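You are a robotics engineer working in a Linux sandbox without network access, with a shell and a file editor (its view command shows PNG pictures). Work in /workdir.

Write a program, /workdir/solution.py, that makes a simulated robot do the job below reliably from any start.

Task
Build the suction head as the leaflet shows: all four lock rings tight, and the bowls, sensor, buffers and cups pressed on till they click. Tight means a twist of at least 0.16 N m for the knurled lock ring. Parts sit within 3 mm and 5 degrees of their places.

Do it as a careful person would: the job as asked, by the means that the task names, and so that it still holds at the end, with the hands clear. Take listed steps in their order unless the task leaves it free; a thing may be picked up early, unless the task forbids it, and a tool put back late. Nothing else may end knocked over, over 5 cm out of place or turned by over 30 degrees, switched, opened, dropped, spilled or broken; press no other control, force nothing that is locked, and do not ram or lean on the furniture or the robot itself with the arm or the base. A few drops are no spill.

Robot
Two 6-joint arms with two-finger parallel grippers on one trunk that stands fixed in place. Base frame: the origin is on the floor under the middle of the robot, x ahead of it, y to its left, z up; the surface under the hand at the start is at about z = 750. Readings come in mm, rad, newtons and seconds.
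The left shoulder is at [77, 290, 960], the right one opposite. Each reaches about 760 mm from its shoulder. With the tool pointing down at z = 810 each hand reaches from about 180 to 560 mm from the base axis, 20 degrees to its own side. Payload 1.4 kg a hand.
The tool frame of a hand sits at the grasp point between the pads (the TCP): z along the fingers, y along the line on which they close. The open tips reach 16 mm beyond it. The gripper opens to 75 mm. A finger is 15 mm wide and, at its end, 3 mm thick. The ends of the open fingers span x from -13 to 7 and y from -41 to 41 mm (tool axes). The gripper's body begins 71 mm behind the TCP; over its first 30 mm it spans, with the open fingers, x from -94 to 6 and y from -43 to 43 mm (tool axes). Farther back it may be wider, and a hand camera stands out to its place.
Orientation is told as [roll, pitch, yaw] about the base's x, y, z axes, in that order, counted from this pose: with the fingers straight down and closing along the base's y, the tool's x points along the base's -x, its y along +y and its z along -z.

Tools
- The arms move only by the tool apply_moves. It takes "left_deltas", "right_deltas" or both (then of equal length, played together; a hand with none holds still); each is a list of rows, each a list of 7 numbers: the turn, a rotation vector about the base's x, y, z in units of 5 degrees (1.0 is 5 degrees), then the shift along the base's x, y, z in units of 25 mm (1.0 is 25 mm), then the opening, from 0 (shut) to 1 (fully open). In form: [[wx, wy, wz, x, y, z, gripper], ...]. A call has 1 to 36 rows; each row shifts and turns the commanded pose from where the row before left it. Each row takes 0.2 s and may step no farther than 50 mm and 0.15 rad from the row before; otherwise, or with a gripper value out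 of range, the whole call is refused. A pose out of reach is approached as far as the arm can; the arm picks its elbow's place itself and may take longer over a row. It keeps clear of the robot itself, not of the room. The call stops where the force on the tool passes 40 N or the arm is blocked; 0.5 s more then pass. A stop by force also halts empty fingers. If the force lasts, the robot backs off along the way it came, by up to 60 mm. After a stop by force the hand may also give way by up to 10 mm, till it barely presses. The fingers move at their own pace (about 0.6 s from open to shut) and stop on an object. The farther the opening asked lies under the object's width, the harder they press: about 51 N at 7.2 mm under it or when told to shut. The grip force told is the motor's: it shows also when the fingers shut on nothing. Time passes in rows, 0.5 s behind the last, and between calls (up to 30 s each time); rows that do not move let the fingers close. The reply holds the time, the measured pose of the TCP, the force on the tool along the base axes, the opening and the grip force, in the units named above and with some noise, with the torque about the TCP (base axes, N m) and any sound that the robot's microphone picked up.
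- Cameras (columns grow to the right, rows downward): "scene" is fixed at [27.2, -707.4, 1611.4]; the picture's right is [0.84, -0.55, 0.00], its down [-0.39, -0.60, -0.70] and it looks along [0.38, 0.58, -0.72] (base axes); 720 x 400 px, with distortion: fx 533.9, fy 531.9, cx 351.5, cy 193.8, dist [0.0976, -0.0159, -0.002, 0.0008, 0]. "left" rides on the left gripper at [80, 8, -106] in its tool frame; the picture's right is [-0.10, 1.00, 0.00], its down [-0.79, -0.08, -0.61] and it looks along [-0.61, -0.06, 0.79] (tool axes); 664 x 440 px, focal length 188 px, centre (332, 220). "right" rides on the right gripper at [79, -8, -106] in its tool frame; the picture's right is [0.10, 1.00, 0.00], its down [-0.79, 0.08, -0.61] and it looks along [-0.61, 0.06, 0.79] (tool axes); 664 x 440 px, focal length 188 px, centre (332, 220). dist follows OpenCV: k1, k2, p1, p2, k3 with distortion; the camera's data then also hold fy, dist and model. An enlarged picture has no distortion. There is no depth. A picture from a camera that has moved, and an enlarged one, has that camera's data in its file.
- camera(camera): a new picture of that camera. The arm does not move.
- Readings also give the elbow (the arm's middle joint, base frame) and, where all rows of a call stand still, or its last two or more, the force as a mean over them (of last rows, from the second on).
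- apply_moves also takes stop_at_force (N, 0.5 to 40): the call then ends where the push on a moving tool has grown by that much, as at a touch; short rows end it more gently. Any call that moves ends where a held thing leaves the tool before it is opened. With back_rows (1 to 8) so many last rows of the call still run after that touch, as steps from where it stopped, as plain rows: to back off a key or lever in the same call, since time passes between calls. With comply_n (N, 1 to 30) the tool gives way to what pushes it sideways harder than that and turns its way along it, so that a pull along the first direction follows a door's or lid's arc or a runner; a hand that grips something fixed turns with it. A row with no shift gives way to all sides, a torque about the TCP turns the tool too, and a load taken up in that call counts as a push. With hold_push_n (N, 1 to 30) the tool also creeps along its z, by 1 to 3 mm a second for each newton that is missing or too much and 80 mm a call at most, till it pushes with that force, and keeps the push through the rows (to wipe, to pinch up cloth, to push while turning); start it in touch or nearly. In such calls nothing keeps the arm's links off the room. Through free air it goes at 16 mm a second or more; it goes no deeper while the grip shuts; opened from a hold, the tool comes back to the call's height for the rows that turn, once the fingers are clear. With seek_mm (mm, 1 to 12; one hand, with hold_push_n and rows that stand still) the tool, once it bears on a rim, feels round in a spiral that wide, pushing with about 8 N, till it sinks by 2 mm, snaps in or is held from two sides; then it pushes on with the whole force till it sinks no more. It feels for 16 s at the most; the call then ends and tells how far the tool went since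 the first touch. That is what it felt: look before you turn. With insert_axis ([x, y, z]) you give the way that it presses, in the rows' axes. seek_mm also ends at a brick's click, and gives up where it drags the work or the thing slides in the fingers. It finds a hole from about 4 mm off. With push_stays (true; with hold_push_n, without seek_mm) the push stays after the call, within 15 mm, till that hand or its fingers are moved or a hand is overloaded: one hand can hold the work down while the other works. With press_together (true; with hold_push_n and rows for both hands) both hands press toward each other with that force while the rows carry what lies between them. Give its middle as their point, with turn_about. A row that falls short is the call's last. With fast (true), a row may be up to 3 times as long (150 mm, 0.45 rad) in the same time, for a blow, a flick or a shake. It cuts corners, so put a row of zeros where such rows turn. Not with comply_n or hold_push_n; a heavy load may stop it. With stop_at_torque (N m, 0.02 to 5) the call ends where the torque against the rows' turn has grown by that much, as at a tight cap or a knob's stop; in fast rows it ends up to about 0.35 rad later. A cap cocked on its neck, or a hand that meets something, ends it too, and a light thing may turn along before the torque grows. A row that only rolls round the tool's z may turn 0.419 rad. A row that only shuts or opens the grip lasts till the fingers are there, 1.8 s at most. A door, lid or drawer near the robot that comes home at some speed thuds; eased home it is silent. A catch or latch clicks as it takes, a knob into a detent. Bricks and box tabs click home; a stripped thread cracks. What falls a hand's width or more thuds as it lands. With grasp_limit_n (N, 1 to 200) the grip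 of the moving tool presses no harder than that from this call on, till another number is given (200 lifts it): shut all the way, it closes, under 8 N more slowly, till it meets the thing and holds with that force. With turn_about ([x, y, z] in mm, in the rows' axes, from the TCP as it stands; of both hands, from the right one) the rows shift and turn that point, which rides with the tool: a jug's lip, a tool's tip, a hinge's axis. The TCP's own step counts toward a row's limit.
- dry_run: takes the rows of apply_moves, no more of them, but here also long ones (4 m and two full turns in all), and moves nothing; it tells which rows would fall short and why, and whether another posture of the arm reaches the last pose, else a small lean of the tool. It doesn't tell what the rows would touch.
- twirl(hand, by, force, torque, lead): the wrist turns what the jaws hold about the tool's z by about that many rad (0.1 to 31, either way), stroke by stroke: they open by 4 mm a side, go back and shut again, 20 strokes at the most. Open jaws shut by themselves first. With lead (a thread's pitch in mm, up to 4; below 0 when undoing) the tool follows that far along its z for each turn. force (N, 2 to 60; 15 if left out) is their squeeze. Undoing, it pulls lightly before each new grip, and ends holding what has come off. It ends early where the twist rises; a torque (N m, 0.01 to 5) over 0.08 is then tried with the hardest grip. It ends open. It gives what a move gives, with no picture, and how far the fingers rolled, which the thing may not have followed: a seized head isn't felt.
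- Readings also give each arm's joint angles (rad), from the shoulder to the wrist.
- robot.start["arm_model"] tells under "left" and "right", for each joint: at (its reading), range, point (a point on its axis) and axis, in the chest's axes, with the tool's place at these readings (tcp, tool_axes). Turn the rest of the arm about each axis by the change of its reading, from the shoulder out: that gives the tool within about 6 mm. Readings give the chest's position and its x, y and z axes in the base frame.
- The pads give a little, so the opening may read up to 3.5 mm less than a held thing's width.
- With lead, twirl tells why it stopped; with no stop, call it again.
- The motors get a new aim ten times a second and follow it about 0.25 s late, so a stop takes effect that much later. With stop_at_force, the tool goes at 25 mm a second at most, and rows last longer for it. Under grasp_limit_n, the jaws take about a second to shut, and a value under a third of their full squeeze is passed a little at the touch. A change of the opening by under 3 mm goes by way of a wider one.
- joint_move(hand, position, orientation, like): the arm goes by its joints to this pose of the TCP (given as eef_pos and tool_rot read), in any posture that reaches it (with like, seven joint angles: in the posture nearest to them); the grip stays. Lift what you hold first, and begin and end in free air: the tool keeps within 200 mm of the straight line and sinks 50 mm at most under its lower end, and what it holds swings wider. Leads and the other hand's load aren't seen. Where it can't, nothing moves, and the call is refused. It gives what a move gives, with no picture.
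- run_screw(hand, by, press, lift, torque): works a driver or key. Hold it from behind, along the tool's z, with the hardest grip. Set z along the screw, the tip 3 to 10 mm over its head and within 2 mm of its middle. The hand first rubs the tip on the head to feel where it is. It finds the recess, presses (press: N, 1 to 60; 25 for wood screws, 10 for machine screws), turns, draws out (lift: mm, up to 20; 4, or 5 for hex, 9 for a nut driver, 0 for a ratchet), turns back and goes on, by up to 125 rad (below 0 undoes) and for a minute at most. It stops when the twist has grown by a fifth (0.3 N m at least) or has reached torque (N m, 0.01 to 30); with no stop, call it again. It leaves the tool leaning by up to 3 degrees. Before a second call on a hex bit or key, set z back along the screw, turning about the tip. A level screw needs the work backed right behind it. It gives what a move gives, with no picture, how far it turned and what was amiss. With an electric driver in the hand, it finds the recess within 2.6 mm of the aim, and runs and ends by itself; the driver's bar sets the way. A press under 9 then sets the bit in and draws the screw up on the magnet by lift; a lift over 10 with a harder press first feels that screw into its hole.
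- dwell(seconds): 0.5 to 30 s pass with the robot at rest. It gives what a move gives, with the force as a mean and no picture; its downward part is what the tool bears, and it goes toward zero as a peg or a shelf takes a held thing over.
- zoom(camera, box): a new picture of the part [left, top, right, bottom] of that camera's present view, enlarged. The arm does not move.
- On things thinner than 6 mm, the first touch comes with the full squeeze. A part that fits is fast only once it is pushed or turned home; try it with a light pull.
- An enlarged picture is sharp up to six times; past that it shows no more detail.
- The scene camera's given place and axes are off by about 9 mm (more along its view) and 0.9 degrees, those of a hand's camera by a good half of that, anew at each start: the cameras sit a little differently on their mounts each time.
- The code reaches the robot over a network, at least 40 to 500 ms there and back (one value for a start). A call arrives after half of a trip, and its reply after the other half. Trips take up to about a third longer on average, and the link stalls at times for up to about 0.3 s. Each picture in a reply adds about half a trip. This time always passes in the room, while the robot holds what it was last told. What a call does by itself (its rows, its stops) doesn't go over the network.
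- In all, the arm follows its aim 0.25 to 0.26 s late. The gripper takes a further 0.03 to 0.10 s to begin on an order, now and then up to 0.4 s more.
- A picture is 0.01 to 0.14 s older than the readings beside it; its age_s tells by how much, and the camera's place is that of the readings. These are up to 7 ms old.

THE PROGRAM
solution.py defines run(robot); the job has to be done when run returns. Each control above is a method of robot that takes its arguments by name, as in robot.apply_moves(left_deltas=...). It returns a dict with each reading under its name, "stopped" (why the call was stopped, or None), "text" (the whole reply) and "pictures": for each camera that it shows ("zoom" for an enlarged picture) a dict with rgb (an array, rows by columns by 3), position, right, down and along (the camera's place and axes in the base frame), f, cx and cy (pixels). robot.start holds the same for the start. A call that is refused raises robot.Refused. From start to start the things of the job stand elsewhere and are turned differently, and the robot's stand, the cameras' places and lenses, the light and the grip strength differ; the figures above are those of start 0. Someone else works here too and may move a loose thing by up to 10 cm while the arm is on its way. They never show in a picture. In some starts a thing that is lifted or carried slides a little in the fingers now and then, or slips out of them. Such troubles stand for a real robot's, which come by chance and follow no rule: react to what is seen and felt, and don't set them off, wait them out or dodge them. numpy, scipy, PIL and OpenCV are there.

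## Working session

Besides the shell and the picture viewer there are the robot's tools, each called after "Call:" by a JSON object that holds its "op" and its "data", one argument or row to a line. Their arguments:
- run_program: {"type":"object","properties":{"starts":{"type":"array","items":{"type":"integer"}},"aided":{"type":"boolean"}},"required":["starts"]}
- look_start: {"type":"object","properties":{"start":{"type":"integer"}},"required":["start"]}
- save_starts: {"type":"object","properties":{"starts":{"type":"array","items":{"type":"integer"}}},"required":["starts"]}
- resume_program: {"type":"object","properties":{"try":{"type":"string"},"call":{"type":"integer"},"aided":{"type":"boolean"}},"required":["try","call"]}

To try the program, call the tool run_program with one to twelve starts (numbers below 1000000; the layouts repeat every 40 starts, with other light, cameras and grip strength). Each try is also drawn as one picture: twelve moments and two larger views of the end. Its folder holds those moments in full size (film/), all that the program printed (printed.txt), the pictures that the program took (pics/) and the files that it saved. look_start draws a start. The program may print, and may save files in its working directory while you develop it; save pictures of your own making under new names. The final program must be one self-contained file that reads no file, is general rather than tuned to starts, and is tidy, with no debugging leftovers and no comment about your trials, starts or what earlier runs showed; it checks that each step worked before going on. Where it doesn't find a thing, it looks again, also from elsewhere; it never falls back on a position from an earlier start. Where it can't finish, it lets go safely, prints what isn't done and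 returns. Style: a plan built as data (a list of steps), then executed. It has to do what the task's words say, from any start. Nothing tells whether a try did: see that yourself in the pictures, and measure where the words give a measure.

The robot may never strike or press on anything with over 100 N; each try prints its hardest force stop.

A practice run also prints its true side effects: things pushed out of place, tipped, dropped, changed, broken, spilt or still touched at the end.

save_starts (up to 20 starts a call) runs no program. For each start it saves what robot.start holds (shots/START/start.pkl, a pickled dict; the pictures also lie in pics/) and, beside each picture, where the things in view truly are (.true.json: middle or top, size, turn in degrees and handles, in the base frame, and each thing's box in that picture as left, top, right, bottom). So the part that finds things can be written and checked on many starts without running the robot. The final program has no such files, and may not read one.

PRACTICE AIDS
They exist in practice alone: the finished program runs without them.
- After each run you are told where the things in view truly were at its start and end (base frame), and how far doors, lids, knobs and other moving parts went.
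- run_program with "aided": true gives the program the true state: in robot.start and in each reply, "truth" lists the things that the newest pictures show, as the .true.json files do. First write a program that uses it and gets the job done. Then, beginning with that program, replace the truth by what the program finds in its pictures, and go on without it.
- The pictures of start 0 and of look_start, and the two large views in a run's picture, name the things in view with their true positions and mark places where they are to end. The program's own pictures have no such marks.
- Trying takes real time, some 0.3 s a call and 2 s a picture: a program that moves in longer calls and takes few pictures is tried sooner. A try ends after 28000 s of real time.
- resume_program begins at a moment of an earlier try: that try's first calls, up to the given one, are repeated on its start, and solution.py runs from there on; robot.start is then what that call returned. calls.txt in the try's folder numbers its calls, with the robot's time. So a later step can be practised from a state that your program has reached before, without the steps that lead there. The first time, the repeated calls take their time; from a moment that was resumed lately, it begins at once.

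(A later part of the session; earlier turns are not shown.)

```bash
cd /workdir && cat src/c_xshape.py src/d_chain.py
```

```text
# ---------------------------------------------------------------- the parts' shapes

class Shape:
    """A body of revolution, in a frame that has its origin in the middle of its foot.

    The profile runs in (radius, height) from the foot up the outside; creases are those of its
    circles that show as edges; lying is its tilt when it has fallen over; its colour begins at bare.
    """

    CELL = 0.1
    MARKS = 48

    def __init__(self, colour, profile, creases, lying=90, bare=-1):
        self.colour, self.lying, self.bare = colour, lying * DEG, bare
        self.profile = np.array([(0, 0), *profile, (0, profile[-1][1])], float)
        self.creases = np.array(creases, float)
        self.radius, self.length = self.profile.max(0)
        self.middle = self.length / 2 * Z
        self.section = np.zeros((int(self.length / self.CELL) + 12, int(self.radius / self.CELL) + 12), np.uint8)
        cv2.fillPoly(self.section, [np.round(self.profile / self.CELL + [0, 5]).astype(np.int32)], 1)
        self.section = cv2.erode(self.section, np.ones((5, 5), np.uint8))
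        corners = cv2.convexHull(self.profile.astype(np.float32))[:, 0]
        self.hull = np.concatenate([arc_points((0, 0, z), r, 16, np.pi / 16)[0] for r, z in corners if r])
        self.sketches = {}

    def placed(self, centres, axes):
        """The poses that have these middles and axes."""
        return pose_of(frame_along(axes), centres - axes * self.length / 2)

    def hides(self, points, eye):
        """Whether the body stands between each point and the eye, all in its own frame."""
        steps = np.arange(0.7, self.length + self.radius, 1.0)[:, None]
        march = points[:, None] + unit(eye - points)[:, None] * steps
        rows = np.clip(march[..., 2] / self.CELL + 5.5, 0, self.section.shape[0] - 1)
        columns = np.clip(np.hypot(march[..., 0], march[..., 1]) / self.CELL, 0, self.section.shape[1] - 1)
        return self.section[rows.astype(int), columns.astype(int)].any(1)

    def outline(self, eye, spacing):
        """Points and tangents of the edges that show from an eye in the body's own frame."""
        pieces = [arc_points((0, 0, z), r, int(2 * np.pi * r / spacing) + 4) for r, z in self.creases]
        away, facing = np.hypot(eye[0], eye[1]), np.arctan2(eye[1], eye[0])
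        for (r0, z0), (r1, z1) in zip(self.profile, self.profile[1:]):
            if z1 - z0 < 2:
                continue
            cosine = (r0 + (r1 - r0) / (z1 - z0) * (eye[2] - z0)) / max(away, 1e-6)
            if abs(cosine) < 0.95:
                for out in level(facing + np.array([-1, 1]) * np.arccos(cosine)):
                    count = int((z1 - z0) / spacing) + 1
                    pieces.append(line_points(r0 * out + z0 * Z, r1 * out + z1 * Z, count, 0.5 / count))
        points, tangents = joined(pieces)
        shown = ~self.hides(points, eye)
        return points[shown], tangents[shown]

    def sketch(self, slant, distance):
        """Marks on the outline for an eye on the body's x side, measured from its middle: their
        points and tangents, and the way out of the silhouette for those that lie on it."""
        key = (round(slant / (3 * DEG)), round(np.log(distance) * 3))
        if key not in self.sketches:
            eye = self.middle + np.exp(key[1] / 3) * (turn(key[0] * 3 * DEG * Y) @ Z)
            points, tangents = self.outline(eye, 1.0)
            rays = unit(points - eye)
            normals = unit(np.cross(tangents, rays))
            misses = [~self.hides(points + side * normals + self.length * rays * 0.7, eye)
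                      & ~self.hides(points + side * normals, eye) for side in (1.5, -1.5)]
            outward = normals * ((1.0 * misses[0] - misses[1]) * (points[:, 2] > self.bare))[:, None]
            kept = np.arange(len(points)) if self.colour != "red" else np.flatnonzero(outward.any(1))
            kept = kept[np.linspace(0, len(kept) - 1, self.MARKS).astype(int)]
            self.sketches[key] = np.array([points[kept] - self.middle, tangents[kept], outward[kept]])
        return self.sketches[key]

    def score(self, views, centres, axes):
        """How well the views bear out guesses: several middles (axes, middles, 3) for each axis."""
        total = weights = whole = 0
        anchors = centres.mean(1)
        for view in views:
            maps = view.maps(anchors.mean(0))
            sight = view.eye - anchors
            slants, distances = angle_between(unit(sight), axes), np.linalg.norm(sight, axis=1)
            sketches = np.array([self.sketch(*seen) for seen in zip(slants, distances)])
            points, tangents, outward = np.swapaxes(sketches, 0, 1) @ np.swapaxes(frame_toward(axes, sight), 1, 2)
            points = points + anchors[:, None]
            pixels = view.project(points)
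            along = view.project(points + 0.1 * tangents) - pixels
            across = np.round(np.arctan2(along[..., 0], -along[..., 1]) * 8 / np.pi).astype(np.int32) % 8
            out = (view.project(points + 2.2 * outward) - pixels).astype(np.float32)[:, None]
            moves = (view.project(centres) - view.project(anchors)[:, None]).astype(np.float32)
            marks = pixels.astype(np.float32)[:, None] + moves[:, :, None]
            cells = maps.cells(marks)
            clear = ~(crosses_box(points, view.eye, PLATE) | crosses_box(points, view.eye, BAR))
            shown = maps.open.ravel()[cells] & clear[:, None]
            rim = shown & outward.any(-1)[:, None]
            colour = maps.colour(self.colour).ravel()
            edges = (maps.near.ravel()[cells * 8 + across[:, None]] * shown).sum(-1) / 255
            inside, outside = ((colour[maps.cells(marks + side * out)] * rim).sum(-1) / (rim.sum(-1) + 0.5)
                               for side in (-1, 1))
            count = shown.sum(-1)
            if self.colour in ("pale", "cool"):
                fit = edges * (0.5 + 0.5 * inside)
            else:
                share = 0.6 if self.colour == "red" else 0.3
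                fit = (1 - share) * edges * (0.15 + 0.85 * inside) + share * count * (inside - outside)
            sharpness = min(view.scale_at(anchors.mean(0)), 3.0)
            total, weights = total + sharpness * fit, weights + sharpness * count
            whole += sharpness * self.MARKS / 2
        return total / np.maximum(weights + 8, max(whole, 45))

    def lying_axes(self, count):
        return np.cos(self.lying) * Z + np.sin(self.lying) * level(np.arange(count) * 2 * np.pi / count)

    def resting_score(self, views, centres, axes):
        """The guesses set on the ground, and their scores, less a handicap where they need something to lean on."""
        centres = self.resting(centres, axes)
        off = np.abs(angle_between(axes, Z)[:, None] - [0, self.lying, np.pi]).min(1)
        return centres, self.score(views, centres, axes) - 0.08 * ramp(off, 0.1, 0.4)[:, None]

    def search(self, views, pose, spread, rests=False, rounds=5):
        """Improve a rough pose by trying guesses around it; spread is in mm and rad.
        With rests, the guesses lie on the ground.  Gives the best pose and its score."""
        generator = np.random.default_rng(0)
        centre, axis = carry(pose, self.middle), pose[:3, 2]
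        for narrow in 0.62 ** np.arange(rounds):
            tips = generator.standard_normal((24 if spread[1] else 1, 3)) * spread[1] * narrow
            shifts = generator.standard_normal((len(tips), 100 if spread[1] else 400, 3)) * spread[0] * narrow
            tips[0] = shifts[0, 0] = 0
            axes, centres = unit(axis + tips), centre + shifts
            centres, scores = self.resting_score(views, centres, axes) if rests else (
                centres, self.score(views, centres, axes))
            best = np.unravel_index(np.argmax(scores), scores.shape)
            centre, axis = centres[best], axes[best[0]]
        return self.placed(centre, axis), scores[best]

    def slipped(self, view, pose, tool):
        """The pose to which the body has slid or swung between the pads, as far as the view clearly shows it."""
        swings = np.arange(-30, 31, 3.0)[:, None]
        down, aside = (steps.ravel() for steps in np.meshgrid(np.arange(-9, 16, 0.5), np.arange(-6, 6.1, 1.0)))
        turns, pad = turn(swings * DEG * tool[:3, 1]), carry(tool, 10 * Z)
        across = unit(np.cross(tool[:3, 1], Z))
        slides = down[:, None] * np.cross(tool[:3, 1], across) + aside[:, None] * across
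        axes, centres = turns @ pose[:3, 2], (pad + turns @ (carry(pose, self.middle) - pad))[:, None] + slides
        unlikely = (np.minimum(0.04 * np.abs(swings), 0.27) + np.minimum(0.08 * np.abs(aside), 0.25)
                    + 0.1 * (np.abs(down) > 1.5) + 0.004 * np.abs(down))
        scores = self.score([view], centres, axes) - unlikely
        best = np.unravel_index(np.argmax(scores), scores.shape)
        print('  slipped %.2f' % (scores + unlikely)[best], swings[best[0], 0], down[best[1]], aside[best[1]], 'SLID' * int(unlikely[best] > 0.1))  # DEV
        return self.placed(centres[best], axes[best[0]]) if unlikely[best] > 0.1 else pose

    def resting(self, centres, axes):
        """These middles (axes, middles, 3), at the height where the body touches the ground."""
        hull = (self.hull - self.middle) @ np.swapaxes(frame_toward(axes, Z + 1e-3 * X), 1, 2)
        lifts = ground_height(centres[:, :, None, :2] + hull[:, None, :, :2]) - hull[:, None, :, 2]
        return np.concatenate([centres[..., :2], lifts.max(-1)[..., None]], -1)

    def fit(self, views, pose, spread, expected=None):
        """Fit a pose to the edges in the views; spread is the covariance of the expected pose.

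        Each view may be off a little across its sight and much along it, for a body's
        size tells its distance poorly.  Gives the pose and the share of its edges found.
        """
        expected = pose if expected is None else expected
        sights = [unit(pose[:3, 3] - view.eye) for view in views]
        prior = np.linalg.inv(block_diag(spread, *(0.12 * np.eye(3) + 25 * np.outer(way, way) for way in sights)))
        images, slack = [self.picture_of(view, pose) for view in views], np.zeros((len(views), 3))
        for reach in (1.4, 0.8, 0.5):
            rows = []
            for view, image, shift, own in zip(views, images, slack, np.eye(len(views))):
                seen = shifted(pose, shift)
                points, tangents = self.outline(carry(inverse(seen), view.eye), 1.2)
                points, tangents = carry(seen, points), tangents @ seen[:3, :3].T
                pixel = 1 / view.scale_at(seen[:3, 3])
                offsets, strength, pull = view.edges(points, tangents, max(reach / pixel, 2), image)
                rows.append((np.c_[pull, np.cross(points - seen[:3, 3], pull), np.kron(own, pull)] * pixel,
                             offsets * pixel, ramp(strength, 0.4, 2.0), view.shows(view.project(points))))
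            slopes, offsets, trust, shown = joined(rows)
            scale = max(0.15, reach / 4)
            step = robust_solve(slopes, offsets, trust / (2 * scale) ** 2, scale, prior,
                                np.r_[step_between(pose, expected), -slack.ravel()])[0]
            pose, slack = nudged(pose, step[:6]), slack + step[6:].reshape(-1, 3)
        found = (np.abs(offsets - slopes @ step) < 0.3) * trust
        return pose, found.sum() / max(shown.sum(), 30)

    def picture_of(self, view, pose):
        """The image whose edges are the body's: for a spring, its red with the gaps closed."""
        if self.colour != "red":
            return view.image
        size = 2 * int(2.5 * view.scale_at(pose[:3, 3])) + 1
        brush = cv2.getStructuringElement(cv2.MORPH_ELLIPSE, (size, size))
        closed = cv2.morphologyEx((100 * colour_map(view.image, "red")).astype(np.uint8), cv2.MORPH_CLOSE, brush)
        return cv2.GaussianBlur(closed.astype(np.float32), (0, 0), 1.0)


SHAPES = {
    "spring": Shape("red", [(6, 0), (7.15, 1.2), (7.15, 24.8), (6, 26)], [(7.0, 1.2), (7.1, 24.8)]),
    "ring": Shape("cool", [(8, 0), (8, 3.5), (12.9, 3.5), (12.9, 15)],
                  [(8, 0), (12.7, 3.5), (12.7, 15), (4.3, 15), (4.3, 0)]),
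    "filter": Shape("pale", [(9.4, 0), (10, 0.6), (10, 23.4), (9.4, 24)],
                    [(10, 0.6), (10, 23.4), (4.4, 23), (4.4, 1), (9.4, 24), (9.4, 0)]),
    "bowl": Shape("cool", [(16.5, 0), (16.5, 35), (14.5, 37)], [(16.5, 0), (16.5, 6), (16.3, 35.5)]),
    "sensor": Shape("orange", [(4.9, 0), (5.9, 1), (5.9, 14), (9, 14), (9, 59), (8, 60)],
                    [(5.6, 0.4), (9, 14), (9, 20), (8.8, 59.4)], bare=21),
    "buffer": Shape("yellow", [(3.2, 0), (4, 0.8), (4, 14), (9, 14), (9, 47), (7.4, 54.3), (4, 56)],
                    [(3.7, 0.3), (9, 14), (7.4, 54.3)], bare=13.9),
    "cup": Shape("dark", [(10, 0), (10, 14.5), (15.5, 18.5), (11, 22), (16.5, 26), (11.5, 29.5), (20, 35), (20, 36)],
                 [(10, 0), (15.5, 18.5), (16.5, 26), (20, 35.6)], 75),
}
# ---------------------------------------------------------------- the arms

class Chain:
    """An arm's nominal kinematics in the robot's base frame."""

    JOINTS = [0, 1, 3, 4, 5, 6]
    SQUARE = np.array([0, 0, 1, 1, 1, 0]) * np.pi / 2

    def __init__(self, start, hand):
        model = start["arm_model"][hand]
        chest = np.round(start["chest position"], 0)
        self.limits = np.array(model["range"])[self.JOINTS]
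        self.zero = np.array(model["at"])[self.JOINTS]
        self.points = np.array(model["point"])[self.JOINTS] + chest
        self.axes = unit(np.array(model["axis"])[self.JOINTS])
        axes = Rotation.from_matrix(np.array(model["tool_axes"]).T).as_matrix()
        self.tool = pose_of(axes, np.array(model["tcp"]) + chest)
        tool, self.points, axes = self.forward(self.SQUARE)
        self.points[:, 1] = self.points[0, 1]
        self.zero, self.axes = self.SQUARE, np.round(axes)
        self.tool = pose_of(TOOL_DOWN, [tool[0, 3], self.points[0, 1], tool[2, 3]])
        upper, fore = np.diff(self.points[1:4], axis=0)
        self.straight = self.SQUARE[2] - angle_between(unit(upper), unit(fore))

    def forward(self, joints):
        """The tool's pose, and a point on each joint's axis with that axis."""
        joints = np.asarray(joints)
        link = pose_of(place=np.zeros(joints.shape[:-1] + (3,)))
        turns = turn((joints - self.zero)[..., None] * self.axes)
        moves = pose_of(turns, self.points - (turns @ self.points[:, :, None])[..., 0])
        points, axes = [], []
        for index in range(6):
            points.append(link[..., :3, :3] @ self.points[index] + link[..., :3, 3])
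            axes.append(link[..., :3, :3] @ self.axes[index])
            link = link @ moves[..., index, :, :]
        return link @ self.tool, np.stack(points, -2), np.stack(axes, -2)

    def solve(self, poses):
        """Joint angles for tool poses, elbow up; NaN where the arm is too short."""
        foot = self.points[0]
        wrist = np.array([self.points[5, 0], foot[1], self.points[4, 2]])
        _, shoulder, elbow, knuckle = (self.points[:4, 0] - foot[0]) + 1j * self.points[:4, 2]
        rotation = poses[..., :3, :3] @ TOOL_DOWN
        centre = poses[..., :3, 3] - rotation @ (self.tool[:3, 3] - wrist)
        out = centre - foot
        swing = np.arctan2(out[..., 1], out[..., 0])
        rest = turn(-swing[..., None] * Z) @ rotation
        pitch = np.arctan2(rest[..., 0, 2], rest[..., 2, 2])
        lean = -np.arcsin(np.clip(rest[..., 1, 2], -1, 1))
        roll = np.arctan2(rest[..., 1, 0], rest[..., 1, 1])
        drop = wrist[0] - foot[0] + 1j * wrist[2] - knuckle
        span = (np.hypot(out[..., 0], out[..., 1]) + 1j * centre[..., 2]
                - drop * np.exp(-1j * pitch) - shoulder)
        upper, fore = elbow - shoulder, knuckle - elbow
        cosine = (abs(span) ** 2 - abs(upper) ** 2 - abs(fore) ** 2) / (2 * abs(upper * fore))
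        bend = np.arccos(np.where(np.abs(cosine) < 1, cosine, np.nan)) + np.angle(fore / upper)
        lift = -np.angle(span / (upper + fore * np.exp(-1j * np.nan_to_num(bend))))
        signs = self.axes.sum(1)
        return self.SQUARE + signs * np.stack([swing, lift, bend, pitch - lift - bend, lean, roll], -1)

    def torques(self, tool, points, axes):
        """The arm's weight on each joint in N m, roughly."""
        centres = np.array([points[0], (points[1] + points[2]) / 2, (points[2] + points[3]) / 2,
                            points[4], points[5], carry(tool, [-10, 0, -105])])
        newtons = np.array([0, 12.8, 9.8, 4.4, 3.9, 7.4])
        moments = np.cumsum((centres * newtons[:, None])[::-1], 0)[::-1]
        levers = moments - np.cumsum(newtons[::-1])[::-1, None] * points
        return (axes * np.cross(levers, -Z)).sum(1) / 1000


class Calibration:
    """Where an arm's tool and camera truly are for its readings, learnt from pictures.

    A Kalman filter holds the foot's pose in the mat's frame, each joint's offset,
    sag under weight and play, the camera's pose on its mount, and a rest that
    is only good near the posture of the last picture.
    """

    FOOT, OFFSET, SAG, PLAY, MOUNT, REST = (slice(6 * n, 6 * n + 6) for n in range(6))
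    UNMODELLED = np.diag([0.6] * 3 + [0.002] * 3) ** 2
    WOBBLE = np.diag([0.25] * 3 + [0.001] * 3) ** 2
    DOUBT = np.diag([2.5] * 3 + [0.008] * 3) ** 2

    def __init__(self, chain, mount, base):
        self.chain, self.nominal_mount, self.nominal_base = chain, mount, base
        self.state = np.zeros(36)
        self.state[self.SAG] = [0, 0.0008, 0.001, 0.008, 0.018, 0.02]
        self.state[self.PLAY] = [-0.0028, -0.0008, -0.0003, -0.0004, -0.001, -0.001]
        self.spread = np.diag([25, 25, 10, 0.015, 0.015, 0.04,
                               0.01, 0.02, 0.03, 0.05, 0.04, 0.04,
                               1e-5, 0.001, 0.002, 0.004, 0.007, 0.01,
                               0.0012, 0.0007, 0.0005, 0.0005, 0.0007, 0.0007,
                               4, 3, 5, 0.007, 0.007, 0.007, 0, 0, 0, 0, 0, 0]) ** 2
        self.anchor = np.full(6, 10.0)

    @property
    def base(self):
        """The robot's base frame in the mat's frame, as this arm's foot has it."""
        foot = pose_of(place=self.chain.points[0])
        return nudged(self.nominal_base @ foot, self.state[self.FOOT]) @ inverse(foot)

    @property
    def mount(self):
        return nudged(self.nominal_mount, self.state[self.MOUNT])

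    def errors(self, joints, sides):
        torques = self.chain.torques(*self.chain.forward(joints))
        return self.state[self.OFFSET] + self.state[self.SAG] * torques + self.state[self.PLAY] * sides

    def fade(self, joints):
        return np.exp(-np.linalg.norm(joints - self.anchor) / 1.0)

    def tool(self, joints, sides):
        """The tool's true pose for joint readings; sides tells where each joint came from."""
        pose = self.base @ self.chain.forward(joints + self.errors(joints, sides))[0]
        return nudged(pose, self.state[self.REST] * self.fade(joints))

    def joints(self, pose, sides=0):
        """The joint readings at which the tool truly has this pose."""
        rest = self.state[self.REST] * np.nan_to_num(self.fade(self.rough_joints(pose)))
        true = self.chain.solve(inverse(self.base) @ nudged(pose, -rest))
        if np.isnan(true).any():
            raise Trouble("a place is out of reach")
        return true - self.errors(true - self.state[self.OFFSET], sides)

    def rough_tool(self, joints):
        return self.base @ self.chain.forward(joints + self.state[self.OFFSET])[0]

    def rough_joints(self, poses):
        return self.chain.solve(inverse(self.base) @ poses) - self.state[self.OFFSET]

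    def camera(self, joints, sides):
        """Move the filter to a posture.  Gives the camera's expected pose and how it depends on the state."""
        keep = np.r_[np.ones(30), np.full(6, self.fade(joints))]
        self.state, self.spread, self.anchor = self.state * keep, self.spread * np.outer(keep, keep), joints
        self.spread[self.REST, self.REST] += (1 - keep[-1] ** 2) * self.UNMODELLED
        base, tool = self.base, self.tool(joints, sides)
        torques = self.chain.torques(*self.chain.forward(joints))
        _, points, axes = self.chain.forward(joints + self.errors(joints, sides))
        points, axes = carry(base, points), axes @ base[:3, :3].T
        pose = tool @ self.mount
        by_joint = np.r_[np.cross(axes, pose[:3, 3] - points).T, axes.T]
        by_foot, by_rest = np.eye(6), np.eye(6)
        by_foot[:3, 3:] = np.cross(np.eye(3), pose[:3, 3] - points[0]).T
        by_rest[:3, 3:] = np.cross(np.eye(3), pose[:3, 3] - tool[:3, 3]).T
        by_mount = np.kron(np.eye(2), tool[:3, :3])
        return pose, np.c_[by_foot, by_joint, by_joint * torques, by_joint * sides, by_mount, by_rest]

    def learn(self, slopes, noise, step, information):
        """Take in a fit that moved a quantity by step; slopes ties it to the state."""
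        total = slopes @ self.spread @ slopes.T + noise
        shared = self.spread @ slopes.T
        gained = np.linalg.solve(np.eye(len(step)) + information @ total, information)
        self.state = self.state + shared @ np.linalg.solve(total, step)
        self.spread = self.spread - shared @ gained @ shared.T
        self.spread = (self.spread + self.spread.T) / 2 + np.diag(np.diag(self.spread)) * 1e-5

    def find_fingers(self, view, opening):
        """Learn the camera's place on the hand from a view of the fingers, and tell if they were found."""
        expected, outline = self.mount, finger_outline(opening)
        spread, noise = self.spread[self.MOUNT, self.MOUNT], np.diag([0.4, 0.3, 0.5] + [0.003] * 3) ** 2
        view.pose = expected
        align_by_edges(view, spread + noise, *outline)
        information, share = align_to_outline(view, expected, spread + noise, [7, 5, 3, 3], lambda eye: outline)
        print('fingers', share, step_between(expected, view.pose) * [1, 1, 1, 57, 57, 57])  # DEV
        if share > 0.6:
            self.learn(np.eye(36)[self.MOUNT], noise, step_between(expected, view.pose), information)
        return share > 0.6

    def locate(self, view, joints, sides):
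        """Set a view's pose by the fixture's edges in it, learn from it, and tell if they were found."""
        expected, slopes = self.camera(joints, sides)
        spread = slopes @ self.spread @ slopes.T + self.WOBBLE
        across = np.c_[np.eye(3) / 200, np.cross(np.eye(3), expected[:3, 2]).T]
        doubt = np.sqrt(np.linalg.eigvalsh(across @ spread @ across.T)[-1])
        view.pose = expected
        if doubt > 0.05:
            align_by_blue(view, spread)
        elif view.shows(view.project(fixture_outline(view.eye)[0])).sum() < 25:
            return False
        begin, best = view.pose, (0, expected)
        for searching in (False, True):
            view.pose = begin
            if searching:
                align_by_edges(view, self.DOUBT + spread * min(1, (0.02 / doubt) ** 2), *fixture_outline(view.eye))
            reaches = [reach for reach in (10, 7) if reach < 2.5 * doubt * view.f and not searching]
            share = align_to_outline(view, expected, spread + self.DOUBT, reaches + [4.5, 3, 2.5])[1]
            best = max(best, (share - 0.05 * searching, view.pose), key=lambda pair: pair[0])
            if share > 0.8:
                break
        view.pose = best[1]
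        information, share = align_to_outline(view, expected, spread, [2.5, 2])
        step = step_between(expected, view.pose)
        surprise = step @ np.linalg.solve(spread, step)
        view.share, view.chi, view.doubt, view.step, view.searched = share, surprise, doubt * view.f, step, searching  # DEV
        if share < 0.55 or surprise > 200 * share ** 3:
            view.pose = expected
            return False
        self.learn(slopes, self.WOBBLE, step, information)
        return True
```

```bash
cd /workdir && cat src/e_room.py src/e_search.py src/f_arm.py
```

```text
# ---------------------------------------------------------------- keeping clear

class Solid:
    """A box, or a cylinder about its z, with these half sizes."""

    def __init__(self, pose, half, cylinder=False):
        self.pose, self.half, self.cylinder = pose, np.asarray(half, float), cylinder
        self.reach = np.abs(pose[:3, :3]) @ self.half

    @classmethod
    def box(cls, corners, frame=np.eye(4)):
        corners = np.asarray(corners, float)
        return cls(frame @ pose_of(place=corners.mean(0)), (corners[1] - corners[0]) / 2)

    @classmethod
    def rod(cls, foot, axis, radius, length):
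        pose = pose_of(frame_along(axis), np.asarray(foot) + axis * length / 2)
        return cls(pose, [radius, radius, length / 2], True)

    @property
    def corners(self):
        signs = np.array([(x, y, z) for x in (-1, 1) for y in (-1, 1) for z in (-1, 1)])
        return carry(self.pose, signs * self.half)

    def distance(self, points):
        local = np.abs((points - self.pose[:3, 3]) @ self.pose[:3, :3])
        if self.cylinder:
            local = np.c_[np.hypot(local[:, 0], local[:, 1]), local[:, 2]]
        beyond = local - self.half[-local.shape[1]:]
        return np.linalg.norm(np.maximum(beyond, 0), axis=1) + np.minimum(beyond.max(1), 0)


def clearance(solids, centres, radii, enough=30.0):
    """The least gap between each set of balls (sets, balls, 3) and the solids, up to enough."""
    flat, sizes = centres.reshape(-1, 3), np.tile(radii, len(centres))
    gaps = np.full(len(flat), enough)
    bottoms = flat[:, 2] - sizes - enough
    for solid in solids:
        near = np.flatnonzero(bottoms < solid.pose[2, 3] + solid.reach[2])
        for axis in (1, 0):
            apart = np.abs(flat[near, axis] - solid.pose[axis, 3]) - sizes[near]
            near = near[apart < solid.reach[axis] + enough]
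        gaps[near] = np.minimum(gaps[near], solid.distance(flat[near]) - sizes[near])
    return gaps.reshape(centres.shape[:2]).min(1)


def fixture_solids():
    solids = [Solid.box([[TABLE_FRONT, -1000, -60], [1000, 1000, TABLE_Z]]), Solid.box(MAT),
              Solid.box(BAR), Solid.box([[-66, -126, 0], [66, 126, PLATE_Z]])]
    return solids + post_solids()


def post_solids():
    solids = [Solid.rod((x, y, 0), Z, 5, 12) for x, y in PINS]
    solids += [Solid.rod((x, y, PLATE_Z), Z, 4, STEM_HEIGHT) for x, y in STEMS]
    for x, y in SEATS:
        solids += [Solid.rod((x, y, PLATE_Z), Z, 13, 7), Solid.rod((x, y, PLATE_Z), Z, 4, 20)]
    return solids


@cache
def hand_balls(opening):
    """Balls (x, y, z, radius) in the tool frame that stand for the hand, with room to spare
    where it is far from the fingertips."""
    balls = []
    for z in (16, 12, 7, 2, -4, -10, -18, -27, -36, -46, -58):
        back, thick = max(z - 25, -98), np.interp(z, [-55, -10, 16], [23, 8, 3])
        spare = np.interp(z, [-60, -5], [4, 0])
        for x in np.linspace(back, 7, int((7 - back) / (5.5 + 1.5 * spare)) + 2):
            balls += [(x, side * (opening / 2 + y), z, spare) for side in (-1, 1) for y in (0, thick)]
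    wide = max(43, opening / 2 + 23) - 13
    balls += [(x, y, -86, 20) for x in np.linspace(-81, -7, 6) for y in np.linspace(-wide, wide, 6)]
    balls += [(-44, 0, z, 38) for z in (-115, -145, -175)]
    balls += [(x, 0, -112, 14) for x in (10, 30, 50, 70)]
    balls += [(88, 0, -120, 27)]
    return np.array(balls, float)


# ---------------------------------------------------------------- finding things

@dataclass(eq=False)
class Part:
    kind: str
    pose: np.ndarray
    plain: bool = False  # its pose is known well enough to grip it
    fitted: bool = False  # it is in its place on the plate
    failures: int = 0

    @property
    def shape(self):
        return SHAPES[self.kind]

    @property
    def middle(self):
        return carry(self.pose, self.shape.middle)

    @property
    def axis(self):
        return self.pose[:3, 2]

    @property
    def hull(self):
        return carry(self.pose, self.shape.hull)

    @property
    def solid(self):
        return Solid.rod(self.pose[:3, 3], self.axis, self.shape.radius, self.shape.length)

    def hide_in(self, views):
        for view in views:
            view.hide(self.hull, int(0.8 * view.scale_at(self.middle)) + 1)

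    def score(self, views):
        return self.shape.score(views, self.middle[None, None], self.axis[None])[0, 0]

    def overlaps(self, other):
        return other.solid.distance(self.middle[None])[0] < 0.6 * self.shape.radius


def views_of(views, point, most=4):
    """The views that show a point best."""
    probes = point + np.array([(x, y, 0) for x in (-14, 0, 14) for y in (-14, 0, 14)])
    worth = [view.shows(view.project(probes)).mean() * min(view.scale_at(point), 3) for view in views]
    return [views[index] for index in np.argsort(worth)[::-1][:most] if worth[index] > 0.15]


def busy_patches(views, low, high, leaflet):
    """The middles of the patches of ground where the views show edges that nothing explains,
    the busiest first, and how busy they are."""
    x, y = np.meshgrid(*(np.arange(a + PATCH / 2, b, PATCH) for a, b in zip(low, high)))
    points = np.c_[x.ravel(), y.ravel(), np.zeros(x.size)]
    points[:, 2] = ground_height(points) + 10
    points = points[leaflet.distance(points) > 6]
    total, count = np.zeros(len(points)), np.zeros(len(points))
    for view in views:
        ahead = view.on_level(view.size / 2, 0)
        maps = view.maps(ahead)
        scale = view.scale_at(ahead) / maps.shrink
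        ridges = (np.maximum(maps.ridges - 0.3, 0) + 0.3 * maps.colour("red")) * maps.open
        marks, tangents = fixture_outline(view.eye)
        lines = view.project(marks[:, None] + tangents[:, None] * [[-6], [6]]) / maps.shrink
        cv2.polylines(ridges, list(lines[(lines > -1e3).all((1, 2))].astype(np.int32)), False, 0, 4)
        sheet = view.project(leaflet.corners[:4]) / maps.shrink
        if (sheet > -1e3).all():
            cv2.fillConvexPoly(ridges, cv2.convexHull(sheet.astype(np.int32)), 0)
        cells = maps.cells(view.project(points))
        ridges, shown = (cv2.GaussianBlur(image, (0, 0), 9 * scale).ravel()[cells] * view.within(view.project(points))
                         for image in (ridges, maps.open.astype(np.float32)))
        total += np.sqrt(ridges * scale * shown)
        count += shown
    busy = total / (count + 0.4)
    order = np.argsort(-busy)
    return points[order], busy[order]


def best_guess(views, shape, patch, axes, steps):
    """The best of a grid of resting poses in a patch, and its score."""
    grid = (np.arange(steps) + 0.5) * PATCH / steps - PATCH / 2
    centres = patch + np.array([(x, y, 0) for x in grid for y in grid])
    centres, scores = shape.resting_score(views, np.tile(centres, (len(axes), 1, 1)), axes)
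    best = np.unravel_index(np.argmax(scores), scores.shape)
    return shape.placed(centres[best], axes[best[0]]), scores[best]


def all_axes(count):
    """Directions spread evenly over the sphere."""
    heights = 1 - (2 * np.arange(count) + 1) / count
    return level(2.39996 * np.arange(count)) * np.sqrt(1 - heights ** 2)[:, None] + heights[:, None] * Z


def find_parts(views, wanted, known, refuted, leaflet, area):
    """Find up to so many parts of each kind in an area, besides the known ones and those refuted
    twice: first those that stand, then, where edges are left over, those that lean or lie."""
    wanted, found = dict(wanted), []
    for part in known:
        part.hide_in(views)
    for view in views:
        for post in post_solids() + [Solid.box(LABEL)]:
            view.hide(post.corners, 1)
    for steps, most, tilt in ((10, 170, 0), (8, 24, 12 * DEG)):
        kinds = [kind for kind in wanted if wanted[kind]]
        patches, busy = busy_patches(views, *area, leaflet) if kinds else ([], np.zeros(0))
        patches = [(patch, views_of(views, patch)) for patch in patches[:min(most, (busy > 0.06).sum())]]
        guesses = []
        print('  patches', len(patches), [(*p[:2].astype(int).tolist(), round(float(b), 2)) for (p, _), b in zip(patches, busy)] if tilt else '')  # DEV
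        for kind in kinds:
            shape = SHAPES[kind]
            axes = np.r_[all_axes(100), shape.lying_axes(30)] if tilt else Z[None]
            rough = [(*best_guess(seen, shape, patch, axes, steps), seen) for patch, seen in patches if seen]
            for pose, score, seen in sorted(rough, key=lambda guess: -guess[1])[:3 * wanted[kind] + 2]:
                if score > 0.2:
                    pose, score = shape.search(seen, pose, (2.0, tilt), True, 4)
                    doubt = 0.15 * (len(seen) < 2) + 0.03 * (tilt > 0)
                    guesses.append((score - doubt, doubt, Part(kind, pose), seen))
        for score, doubt, part, seen in sorted(guesses, key=lambda guess: -guess[0]):
            print('  guess', part.kind, part.middle, part.pose[:3, 2], round(score, 2), len(seen)) if score > 0.3 and tilt else 0  # DEV
            if (wanted[part.kind] and not any(part.overlaps(other) for other in known + found)
                    and sum(part.kind == other.kind and part.overlaps(other) for other in refuted) < 2
                    and leaflet.distance(part.hull).min() > -10 and part.score(seen) > SURE + doubt):
                wanted[part.kind] -= 1
                part.plain = score > 0.68 and not tilt and on_open_mat(part.middle)
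                found.append(part)
                part.hide_in(views)
    return found


def leaflet_solid(views=()):
    """The leaflet and its stand, fitted to the views; without views, all the room it may take."""
    lean, half, height = turn(28 * DEG * Y), 208, 300
    if not views:
        return Solid.box([[0, -260, 0], [200, 330, height + 10]], pose_of(lean, [105, 0, TABLE_Z]))
    corners = np.array([(0, -half, 0), (0, half, 0), (0, half, height), (0, -half, height)]) @ lean.T
    points, tangents = joined([line_points(a, b, 20) for a, b in zip(corners, np.roll(corners, -1, 0))])
    generator, best = np.random.default_rng(0), np.array([145, 35, 0.0])
    for number, narrow in enumerate((1, 0.15, 0.09, 0.05, 0.03)):
        tries = best + generator.standard_normal((300 if number else 3000, 3)) * [35, 50, 0.12] * narrow
        poses = pose_of(turn(tries[:, 2:] * Z), tries * [1, 1, 0] + TABLE_Z * Z)
        scores = sum(view.edge_score(carry(poses, points), tangents, 2 if number < 3 else 1) for view in views)
        best, pose = tries[np.argmax(scores)], poses[np.argmax(scores)]
    return Solid.box([[-8, -half - 12, 0], [150, half + 12, height + 10]], pose @ pose_of(lean))


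class Arm:
    """One arm, moved in the mat's frame with its joints' friction made up for."""

    FULL_OPENING = 75.0
    FRICTION = np.array([0.0055, 0.013, 0.013, 0.008, 0.006, 0.006])
    STIFFNESS = np.array([80, 80, 80, 10, 10, 10])  # N m per rad
    DEAD_BAND = np.array([0.0015, 0.001, 0.001, 0.0015, 0.0025, 0.003])

    def __init__(self, robot, hand, mat):
        self.robot, self.hand = robot, hand
        self.side = 1 if hand == "left" else -1
        self.chain = Chain(robot.start, hand)
        self.reading = self.chain.zero
        self.sides, self.snapped = np.zeros(6), False
        self.take(robot.start)
        self.command = self.chain.forward(self.reading)[0]
        shot = robot.start["pictures"][hand]
        self.lens = {"f": shot["f"], "middle": np.array([shot["cx"], shot["cy"]]),
                     "size": np.array(shot["rgb"].shape[1::-1])}
        self.calibration = Calibration(self.chain, inverse(self.command) @ camera_pose(shot), inverse(mat))
        self.opening = self.FULL_OPENING
        self.lead = np.array([-self.FRICTION, self.FRICTION])
        self.held = self.grasp = self.hold = None
        self.intent, self.spoilt = None, []

    # ---- readings

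    def take(self, reply):
        """Keep the readings of a reply."""
        rotation = Rotation.from_euler("xyz", reply[self.hand + "_tool_rot"]).as_matrix() @ TOOL_DOWN
        joints = self.chain.solve(pose_of(rotation, reply[self.hand + "_eef_pos"]))
        told = np.array(reply[self.hand + "_joint angles"])[Chain.JOINTS]
        joints = joints if np.abs(joints - told).max() < 0.03 else told
        self.sides = np.clip(self.sides + (joints - self.reading) / 0.003, -1, 1)
        self.reading = joints
        self.width = reply[self.hand + "_gripper_width"]
        self.snapped |= "snap" in reply["text"]
        self.reply = reply
        return reply

    @property
    def pose(self):
        return self.calibration.tool(self.reading, self.sides)

    @property
    def load(self):
        """Where the held part's foot is."""
        return carry(self.pose, self.hold[:3, 3])

    @property
    def holding(self):
        return bool(self.held) and abs(self.width - GRIPS[self.held.kind][0] + 1.5) < 4

    @property
    def foot(self):
        return carry(self.calibration.base, self.chain.points[0])

    # ---- where it can go

    def ease(self, joints):
        """How far the joints are from their limits and from a straight elbow; below 0 out of reach."""
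        room = np.minimum(joints - self.chain.limits[:, 0], self.chain.limits[:, 1] - joints).min(-1)
        return np.nan_to_num(np.minimum(room - 0.04, joints[..., 2] - self.chain.straight - 0.25), nan=-1)

    def clearance(self, joints, solids, opening=None, enough=30.0):
        """The gap that the arm, its hand and its load leave to the solids in each of these postures."""
        tool, points, _ = self.chain.forward(joints + self.calibration.state[Calibration.OFFSET])
        base = self.calibration.base
        balls = hand_balls(round(opening or max(self.opening, self.width)))
        if self.held and opening is None:
            balls = np.r_[balls, np.pad(carry(self.hold, self.held.shape.hull), ((0, 0), (0, 1)))]
        links = [points[:, 3] + share * (points[:, 2] - points[:, 3]) for share in (0, 0.25, 0.5, 1)]
        links = carry(base, np.stack(links + [points[:, 4]], 1))
        centres = np.concatenate([carry(base @ tool, balls[:, :3]), links], 1)
        solids = solids + [Solid.box(ROBOT_DECK, base)] + [Solid.rod(foot, Z, 60, 200) for foot in carry(base, SHOULDERS)]
        return clearance(solids, centres, np.r_[balls[:, 3], [52] * 5], enough)

    def raised(self, joints, height):
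        """A posture with the tool this high, drawn in toward the foot as far as that needs."""
        pose = self.calibration.rough_tool(joints)
        inward = unit((self.foot - pose[:3, 3]) * [1, 1, 0])
        shifts = max(height - self.calibration.tool(joints, self.sides)[2, 3], 0) * Z + np.arange(0, 200, 10)[:, None] * inward
        options = self.calibration.rough_joints(shifted(pose, shifts))
        return options[np.argmax(self.ease(options) > 0)] if (self.ease(options) > 0).any() else joints

    def sampled(self, waypoints, spacing):
        """Postures along straight runs of the joints, about this far apart at the hand."""
        path = [waypoints[0]]
        for start, end in zip(waypoints, waypoints[1:]):
            poses = self.chain.forward(np.linspace(start, end, 6))[0]
            length = sum(max(np.linalg.norm(step[:3]), 300 * np.linalg.norm(step[3:]))
                         for step in map(step_between, poses, poses[1:]))
            path += list(np.linspace(start, end, int(length / spacing) + 2)[1:]) if length > 0.5 else []

    def route(self, goal, solids):
        """Waypoints to a posture that keep clear of the solids."""
        start = self.reading
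        gaps = self.clearance(np.array([start, goal]), solids)
        best = (-np.inf, None)
        for height in (None, 70, 110, 150, 190, 240):
            waypoints = [start, goal]
            if height:
                waypoints[1:1] = self.raised(start, height), self.raised(goal, height)
            path = self.sampled(waypoints, 10)
            along = np.arange(len(path)) * 2.0
            wanted = np.minimum(np.minimum(gaps[0] - 3 + along, gaps[1] - 3 + along[::-1]), 24)
            spare = (self.clearance(path, solids) - wanted).min()
            if spare >= 0:
                return waypoints
            if spare > best[0]:
                best = (spare, waypoints)
        if best[0] < -14:
            raise Trouble("no free way for the arm")
        return best[1]

    # ---- moving

    def send(self, commands, **options):
        """Play rows through these commanded joint angles."""
        rows, last, stretch = [], self.command, 3 if options.get("fast") else 1
        for pose in self.chain.forward(np.array(commands))[0]:
            step = step_between(last, pose)
            count = int(max(np.linalg.norm(step[:3]) / 48, np.linalg.norm(step[3:]) / 0.145) / stretch) + 1
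            row = [*step[3:] / count / (5 * DEG), *step[:3] / count / 25, self.opening / self.FULL_OPENING]
            rows += [[float(value) for value in row]] * count
            last = pose
        for first in range(0, len(rows), 36):
            self.take(self.robot.apply_moves(**{self.hand + "_deltas": rows[first:first + 36]}, **options))
            if self.reply["stopped"]:
                self.command = self.chain.forward(self.reading)[0]
                return self.reply
            if "out of reach" in self.reply["text"]:
                print('  SHORT', REC.n)  # DEV
                self.reset_command()
                if np.linalg.norm(last[:3, 3] - self.command[:3, 3]) > 12:
                    raise Trouble("the arm does not get there")
                return self.reply
        self.command = last
        return self.reply

    def follow(self, path, learn=False, **options):
        """Go through joint readings, each joint led by as much as its friction holds it back.
        With learn, the path ends in free air and tells how far that is."""
        commands, at, way, run = [], self.reading, np.zeros(6), np.zeros(6)
        for joints in path:
            going = np.abs(joints - at) > self.DEAD_BAND
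            run = np.where(going, joints - at + run * (np.sign(joints - at) == way), run)
            way, at = np.sign(run), np.where(going, joints, at)
            commands.append(at + np.where(way > 0, self.lead[1], np.where(way < 0, self.lead[0], self.lead.mean(0))))
        stopped = self.send(commands, **options)["stopped"]
        if stopped and "torque grew" not in stopped:
            raise Trouble("the arm was " + stopped, self.pose[:3, 3])
        clear = np.abs(run) > 0.006
        self.sides = np.where(clear, way, self.sides)
        if learn:
            short = np.clip(at - self.reading, -0.008, 0.008) * clear
            self.lead += short * np.where(np.array([[-1], [1]]) == way, 0.35, 0.2)
        return stopped

    def travel(self, goal, solids):
        """Go to a posture through free air."""
        path = self.sampled(self.route(goal, solids), 4)
        last = len(path) - 1
        marks, at = [], 0
        while at < last:
            at += max(1, min(10, 3 + at, (last - at + 1) // 2))
            marks.append(at)
        self.follow(path[marks] if marks else [goal], learn=len(marks) > 2)

    def land(self, pose, start, point, within=0.7, tries=4):
        """Bring the tool to a pose from this offset, till a point of it is exact across that way.

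        Slow corrections would only stick and slip, so each try is a new brisk approach in
        which every joint moves.  Gives how far the point is off across the way.
        """
        way = unit(start)
        for attempt in range(tries):
            goal = self.calibration.joints(pose, self.sides)
            back = goal - self.calibration.joints(shifted(pose, -start), self.sides)
            back = np.where(back < 0, -1, 1) * np.maximum(np.abs(back), 0.011)
            goal = self.calibration.joints(pose, -np.sign(back))
            self.follow([goal + back, goal + back, goal + back / 2, goal, goal], learn=True)
            miss = carry(self.pose, point) - carry(pose, point)
            print('  land', miss)  # DEV
            miss = np.linalg.norm(miss - way * (miss @ way))
            if miss < within * (1 + 0.25 * attempt):
                break
        return miss

    def line(self, shift, step):
        """Postures that shift the tool straight from where it is, as far as the arm reaches."""
        shifts = np.linspace(0, 1, int(np.linalg.norm(shift) / step) + 2)[1:, None] * shift
        path = self.calibration.rough_joints(shifted(self.calibration.rough_tool(self.reading), shifts))
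        able = self.ease(path) > min(self.ease(self.reading), -0.1) - 0.03
        return path[able] if able[0] else self.reading[None]

    def slide(self, shift, step=6.0):
        self.follow(self.line(shift, step))

    def descend(self, height):
        """Lower the tool straight to a height."""
        self.slide((height - self.pose[2, 3]) * Z)
        if self.pose[2, 3] > height + 1.5:
            self.slide((height - self.pose[2, 3]) * Z)

    def rise(self, height):
        """Lift the hand till its fingertips and what they hold are at this height."""
        points = np.r_[finger_corners(self.width, 1), finger_corners(self.width, -1)]
        points = np.r_[points, carry(self.hold, self.held.shape.hull)] if self.held else points
        lift = height - carry(self.pose, points)[:, 2].min()
        if lift > 2:
            heights = self.pose[2, 3] + np.linspace(0, lift, int(lift / 20) + 2)
            path = np.array([self.raised(self.reading, z) for z in heights])
            self.follow(path[1:])

    def grip(self, opening, **options):
        """Move the fingers alone."""
        self.opening = float(np.clip(opening, 0, self.FULL_OPENING))
        rows = [[0, 0, 0, 0, 0, 0, self.opening / self.FULL_OPENING]]
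        return self.take(self.robot.apply_moves(**{self.hand + "_deltas": rows}, **options))

    def push(self, start, depth, force):
        """Press straight down from a pose, by up to this depth, and ease off again.
        Each joint is led by as much as it gives under its share of the load, so that nothing is pushed aside."""
        ends = [self.calibration.joints(shifted(start, -way * Z)) for way in (0, depth)]
        tool, points, axes = self.chain.forward(ends[0])
        torques = np.cross(axes, carry(tool, self.hold[:3, 3]) - points) @ Z * -force / 1000
        ends[1] += torques * (1 / self.STIFFNESS + self.calibration.state[Calibration.SAG])
        before = self.pose  # DEV
        self.send([*np.linspace(*ends, 9), *[ends[1]] * 3])
        print('  pushed', force, self.load - PLATE_Z * Z, step_between(before, self.pose)[3:] * 57, self.snapped, self.reply[self.hand + '_force'], self.reply[self.hand + '_ft_torque'], self.reply['stopped'] or '')  # DEV
        self.relax()
        print('  eased', self.load - PLATE_Z * Z, self.reply[self.hand + '_force'])  # DEV

    def relax(self):
        """Command the arm to where it is, so that it presses on nothing."""
        self.send([self.reading, self.reading])

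    def reset_command(self):
        """Make the robot's commanded pose the measured one, after a move that fell short."""
        self.command = self.chain.forward(self.reading)[0]
        angles = Rotation.from_matrix(self.command[:3, :3] @ TOOL_DOWN).as_euler("xyz")
        self.take(self.robot.joint_move(hand=self.hand, position=self.command[:3, 3].tolist(),
                                        orientation=angles.tolist(), like=list(self.reply[self.hand + "_joint angles"])))

    # ---- looking

    def postures_to_see(self, eye, target):
        """Postures that put the camera at the eye with the target in its free view, the easiest first."""
        mount = self.calibration.mount
        sight = frame_along(unit(target - eye)) @ turn(np.arange(24)[:, None] * 15 * DEG * Z)
        rotations = sight @ turn(12 * DEG * Y)
        joints = self.calibration.rough_joints(pose_of(rotations, eye - rotations @ mount[:3, 3]))
        joints = joints[self.ease(joints) > 0]
        return joints[np.argsort(np.abs(joints[:, 5]) + np.abs(joints[:, 4] - np.pi / 2))]

    def picture(self, points=None, margin=0.0):
        """A view of these points, enlarged as far as they allow; the whole view without points."""
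        if points is None:
            shot = self.robot.camera(camera=self.hand)["pictures"][self.hand]
        else:
            local = carry(inverse(self.pose @ self.calibration.mount), np.reshape(points, (-1, 3)))
            depth = np.maximum(local[:, 2:], 20)
            pixels = self.lens["middle"] + self.lens["f"] * local[:, :2] / depth
            room = self.lens["f"] * margin / depth
            size = self.lens["size"]
            low, high = np.clip((pixels - room).min(0), 0, size), np.clip((pixels + room).max(0), 0, size)
            half = size / 2 * np.clip(((high - low) / size).max(), 1 / 6, 0.99)
            middle = np.clip((low + high) / 2, half + 0.01, size - half - 0.01)
            box = [float(value) for value in (*(middle - half), *(middle + half))]
            shot = self.robot.zoom(camera=self.hand, box=box)["pictures"]["zoom"]
        return View(shot, self.pose @ self.calibration.mount)

    def hide_hand(self, view, depth=-100):
        """Leave the hand out of a view's fits, as far as its fingers lie before this depth along the tool's x."""
        for side in (-1, 1):
            view.hide(np.maximum(finger_corners(self.width, side), [depth, -100, -100]), 3, self.calibration.mount)
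        view.hide(HAND_CORNERS, 3, self.calibration.mount)

    def find_fingers(self):
        tips = [(x, y, z) for x, z in ((7, 19), (7, -35)) for y in (-48, 48)]
        return self.calibration.find_fingers(self.picture(carry(self.pose, tips), 9), self.width)
```

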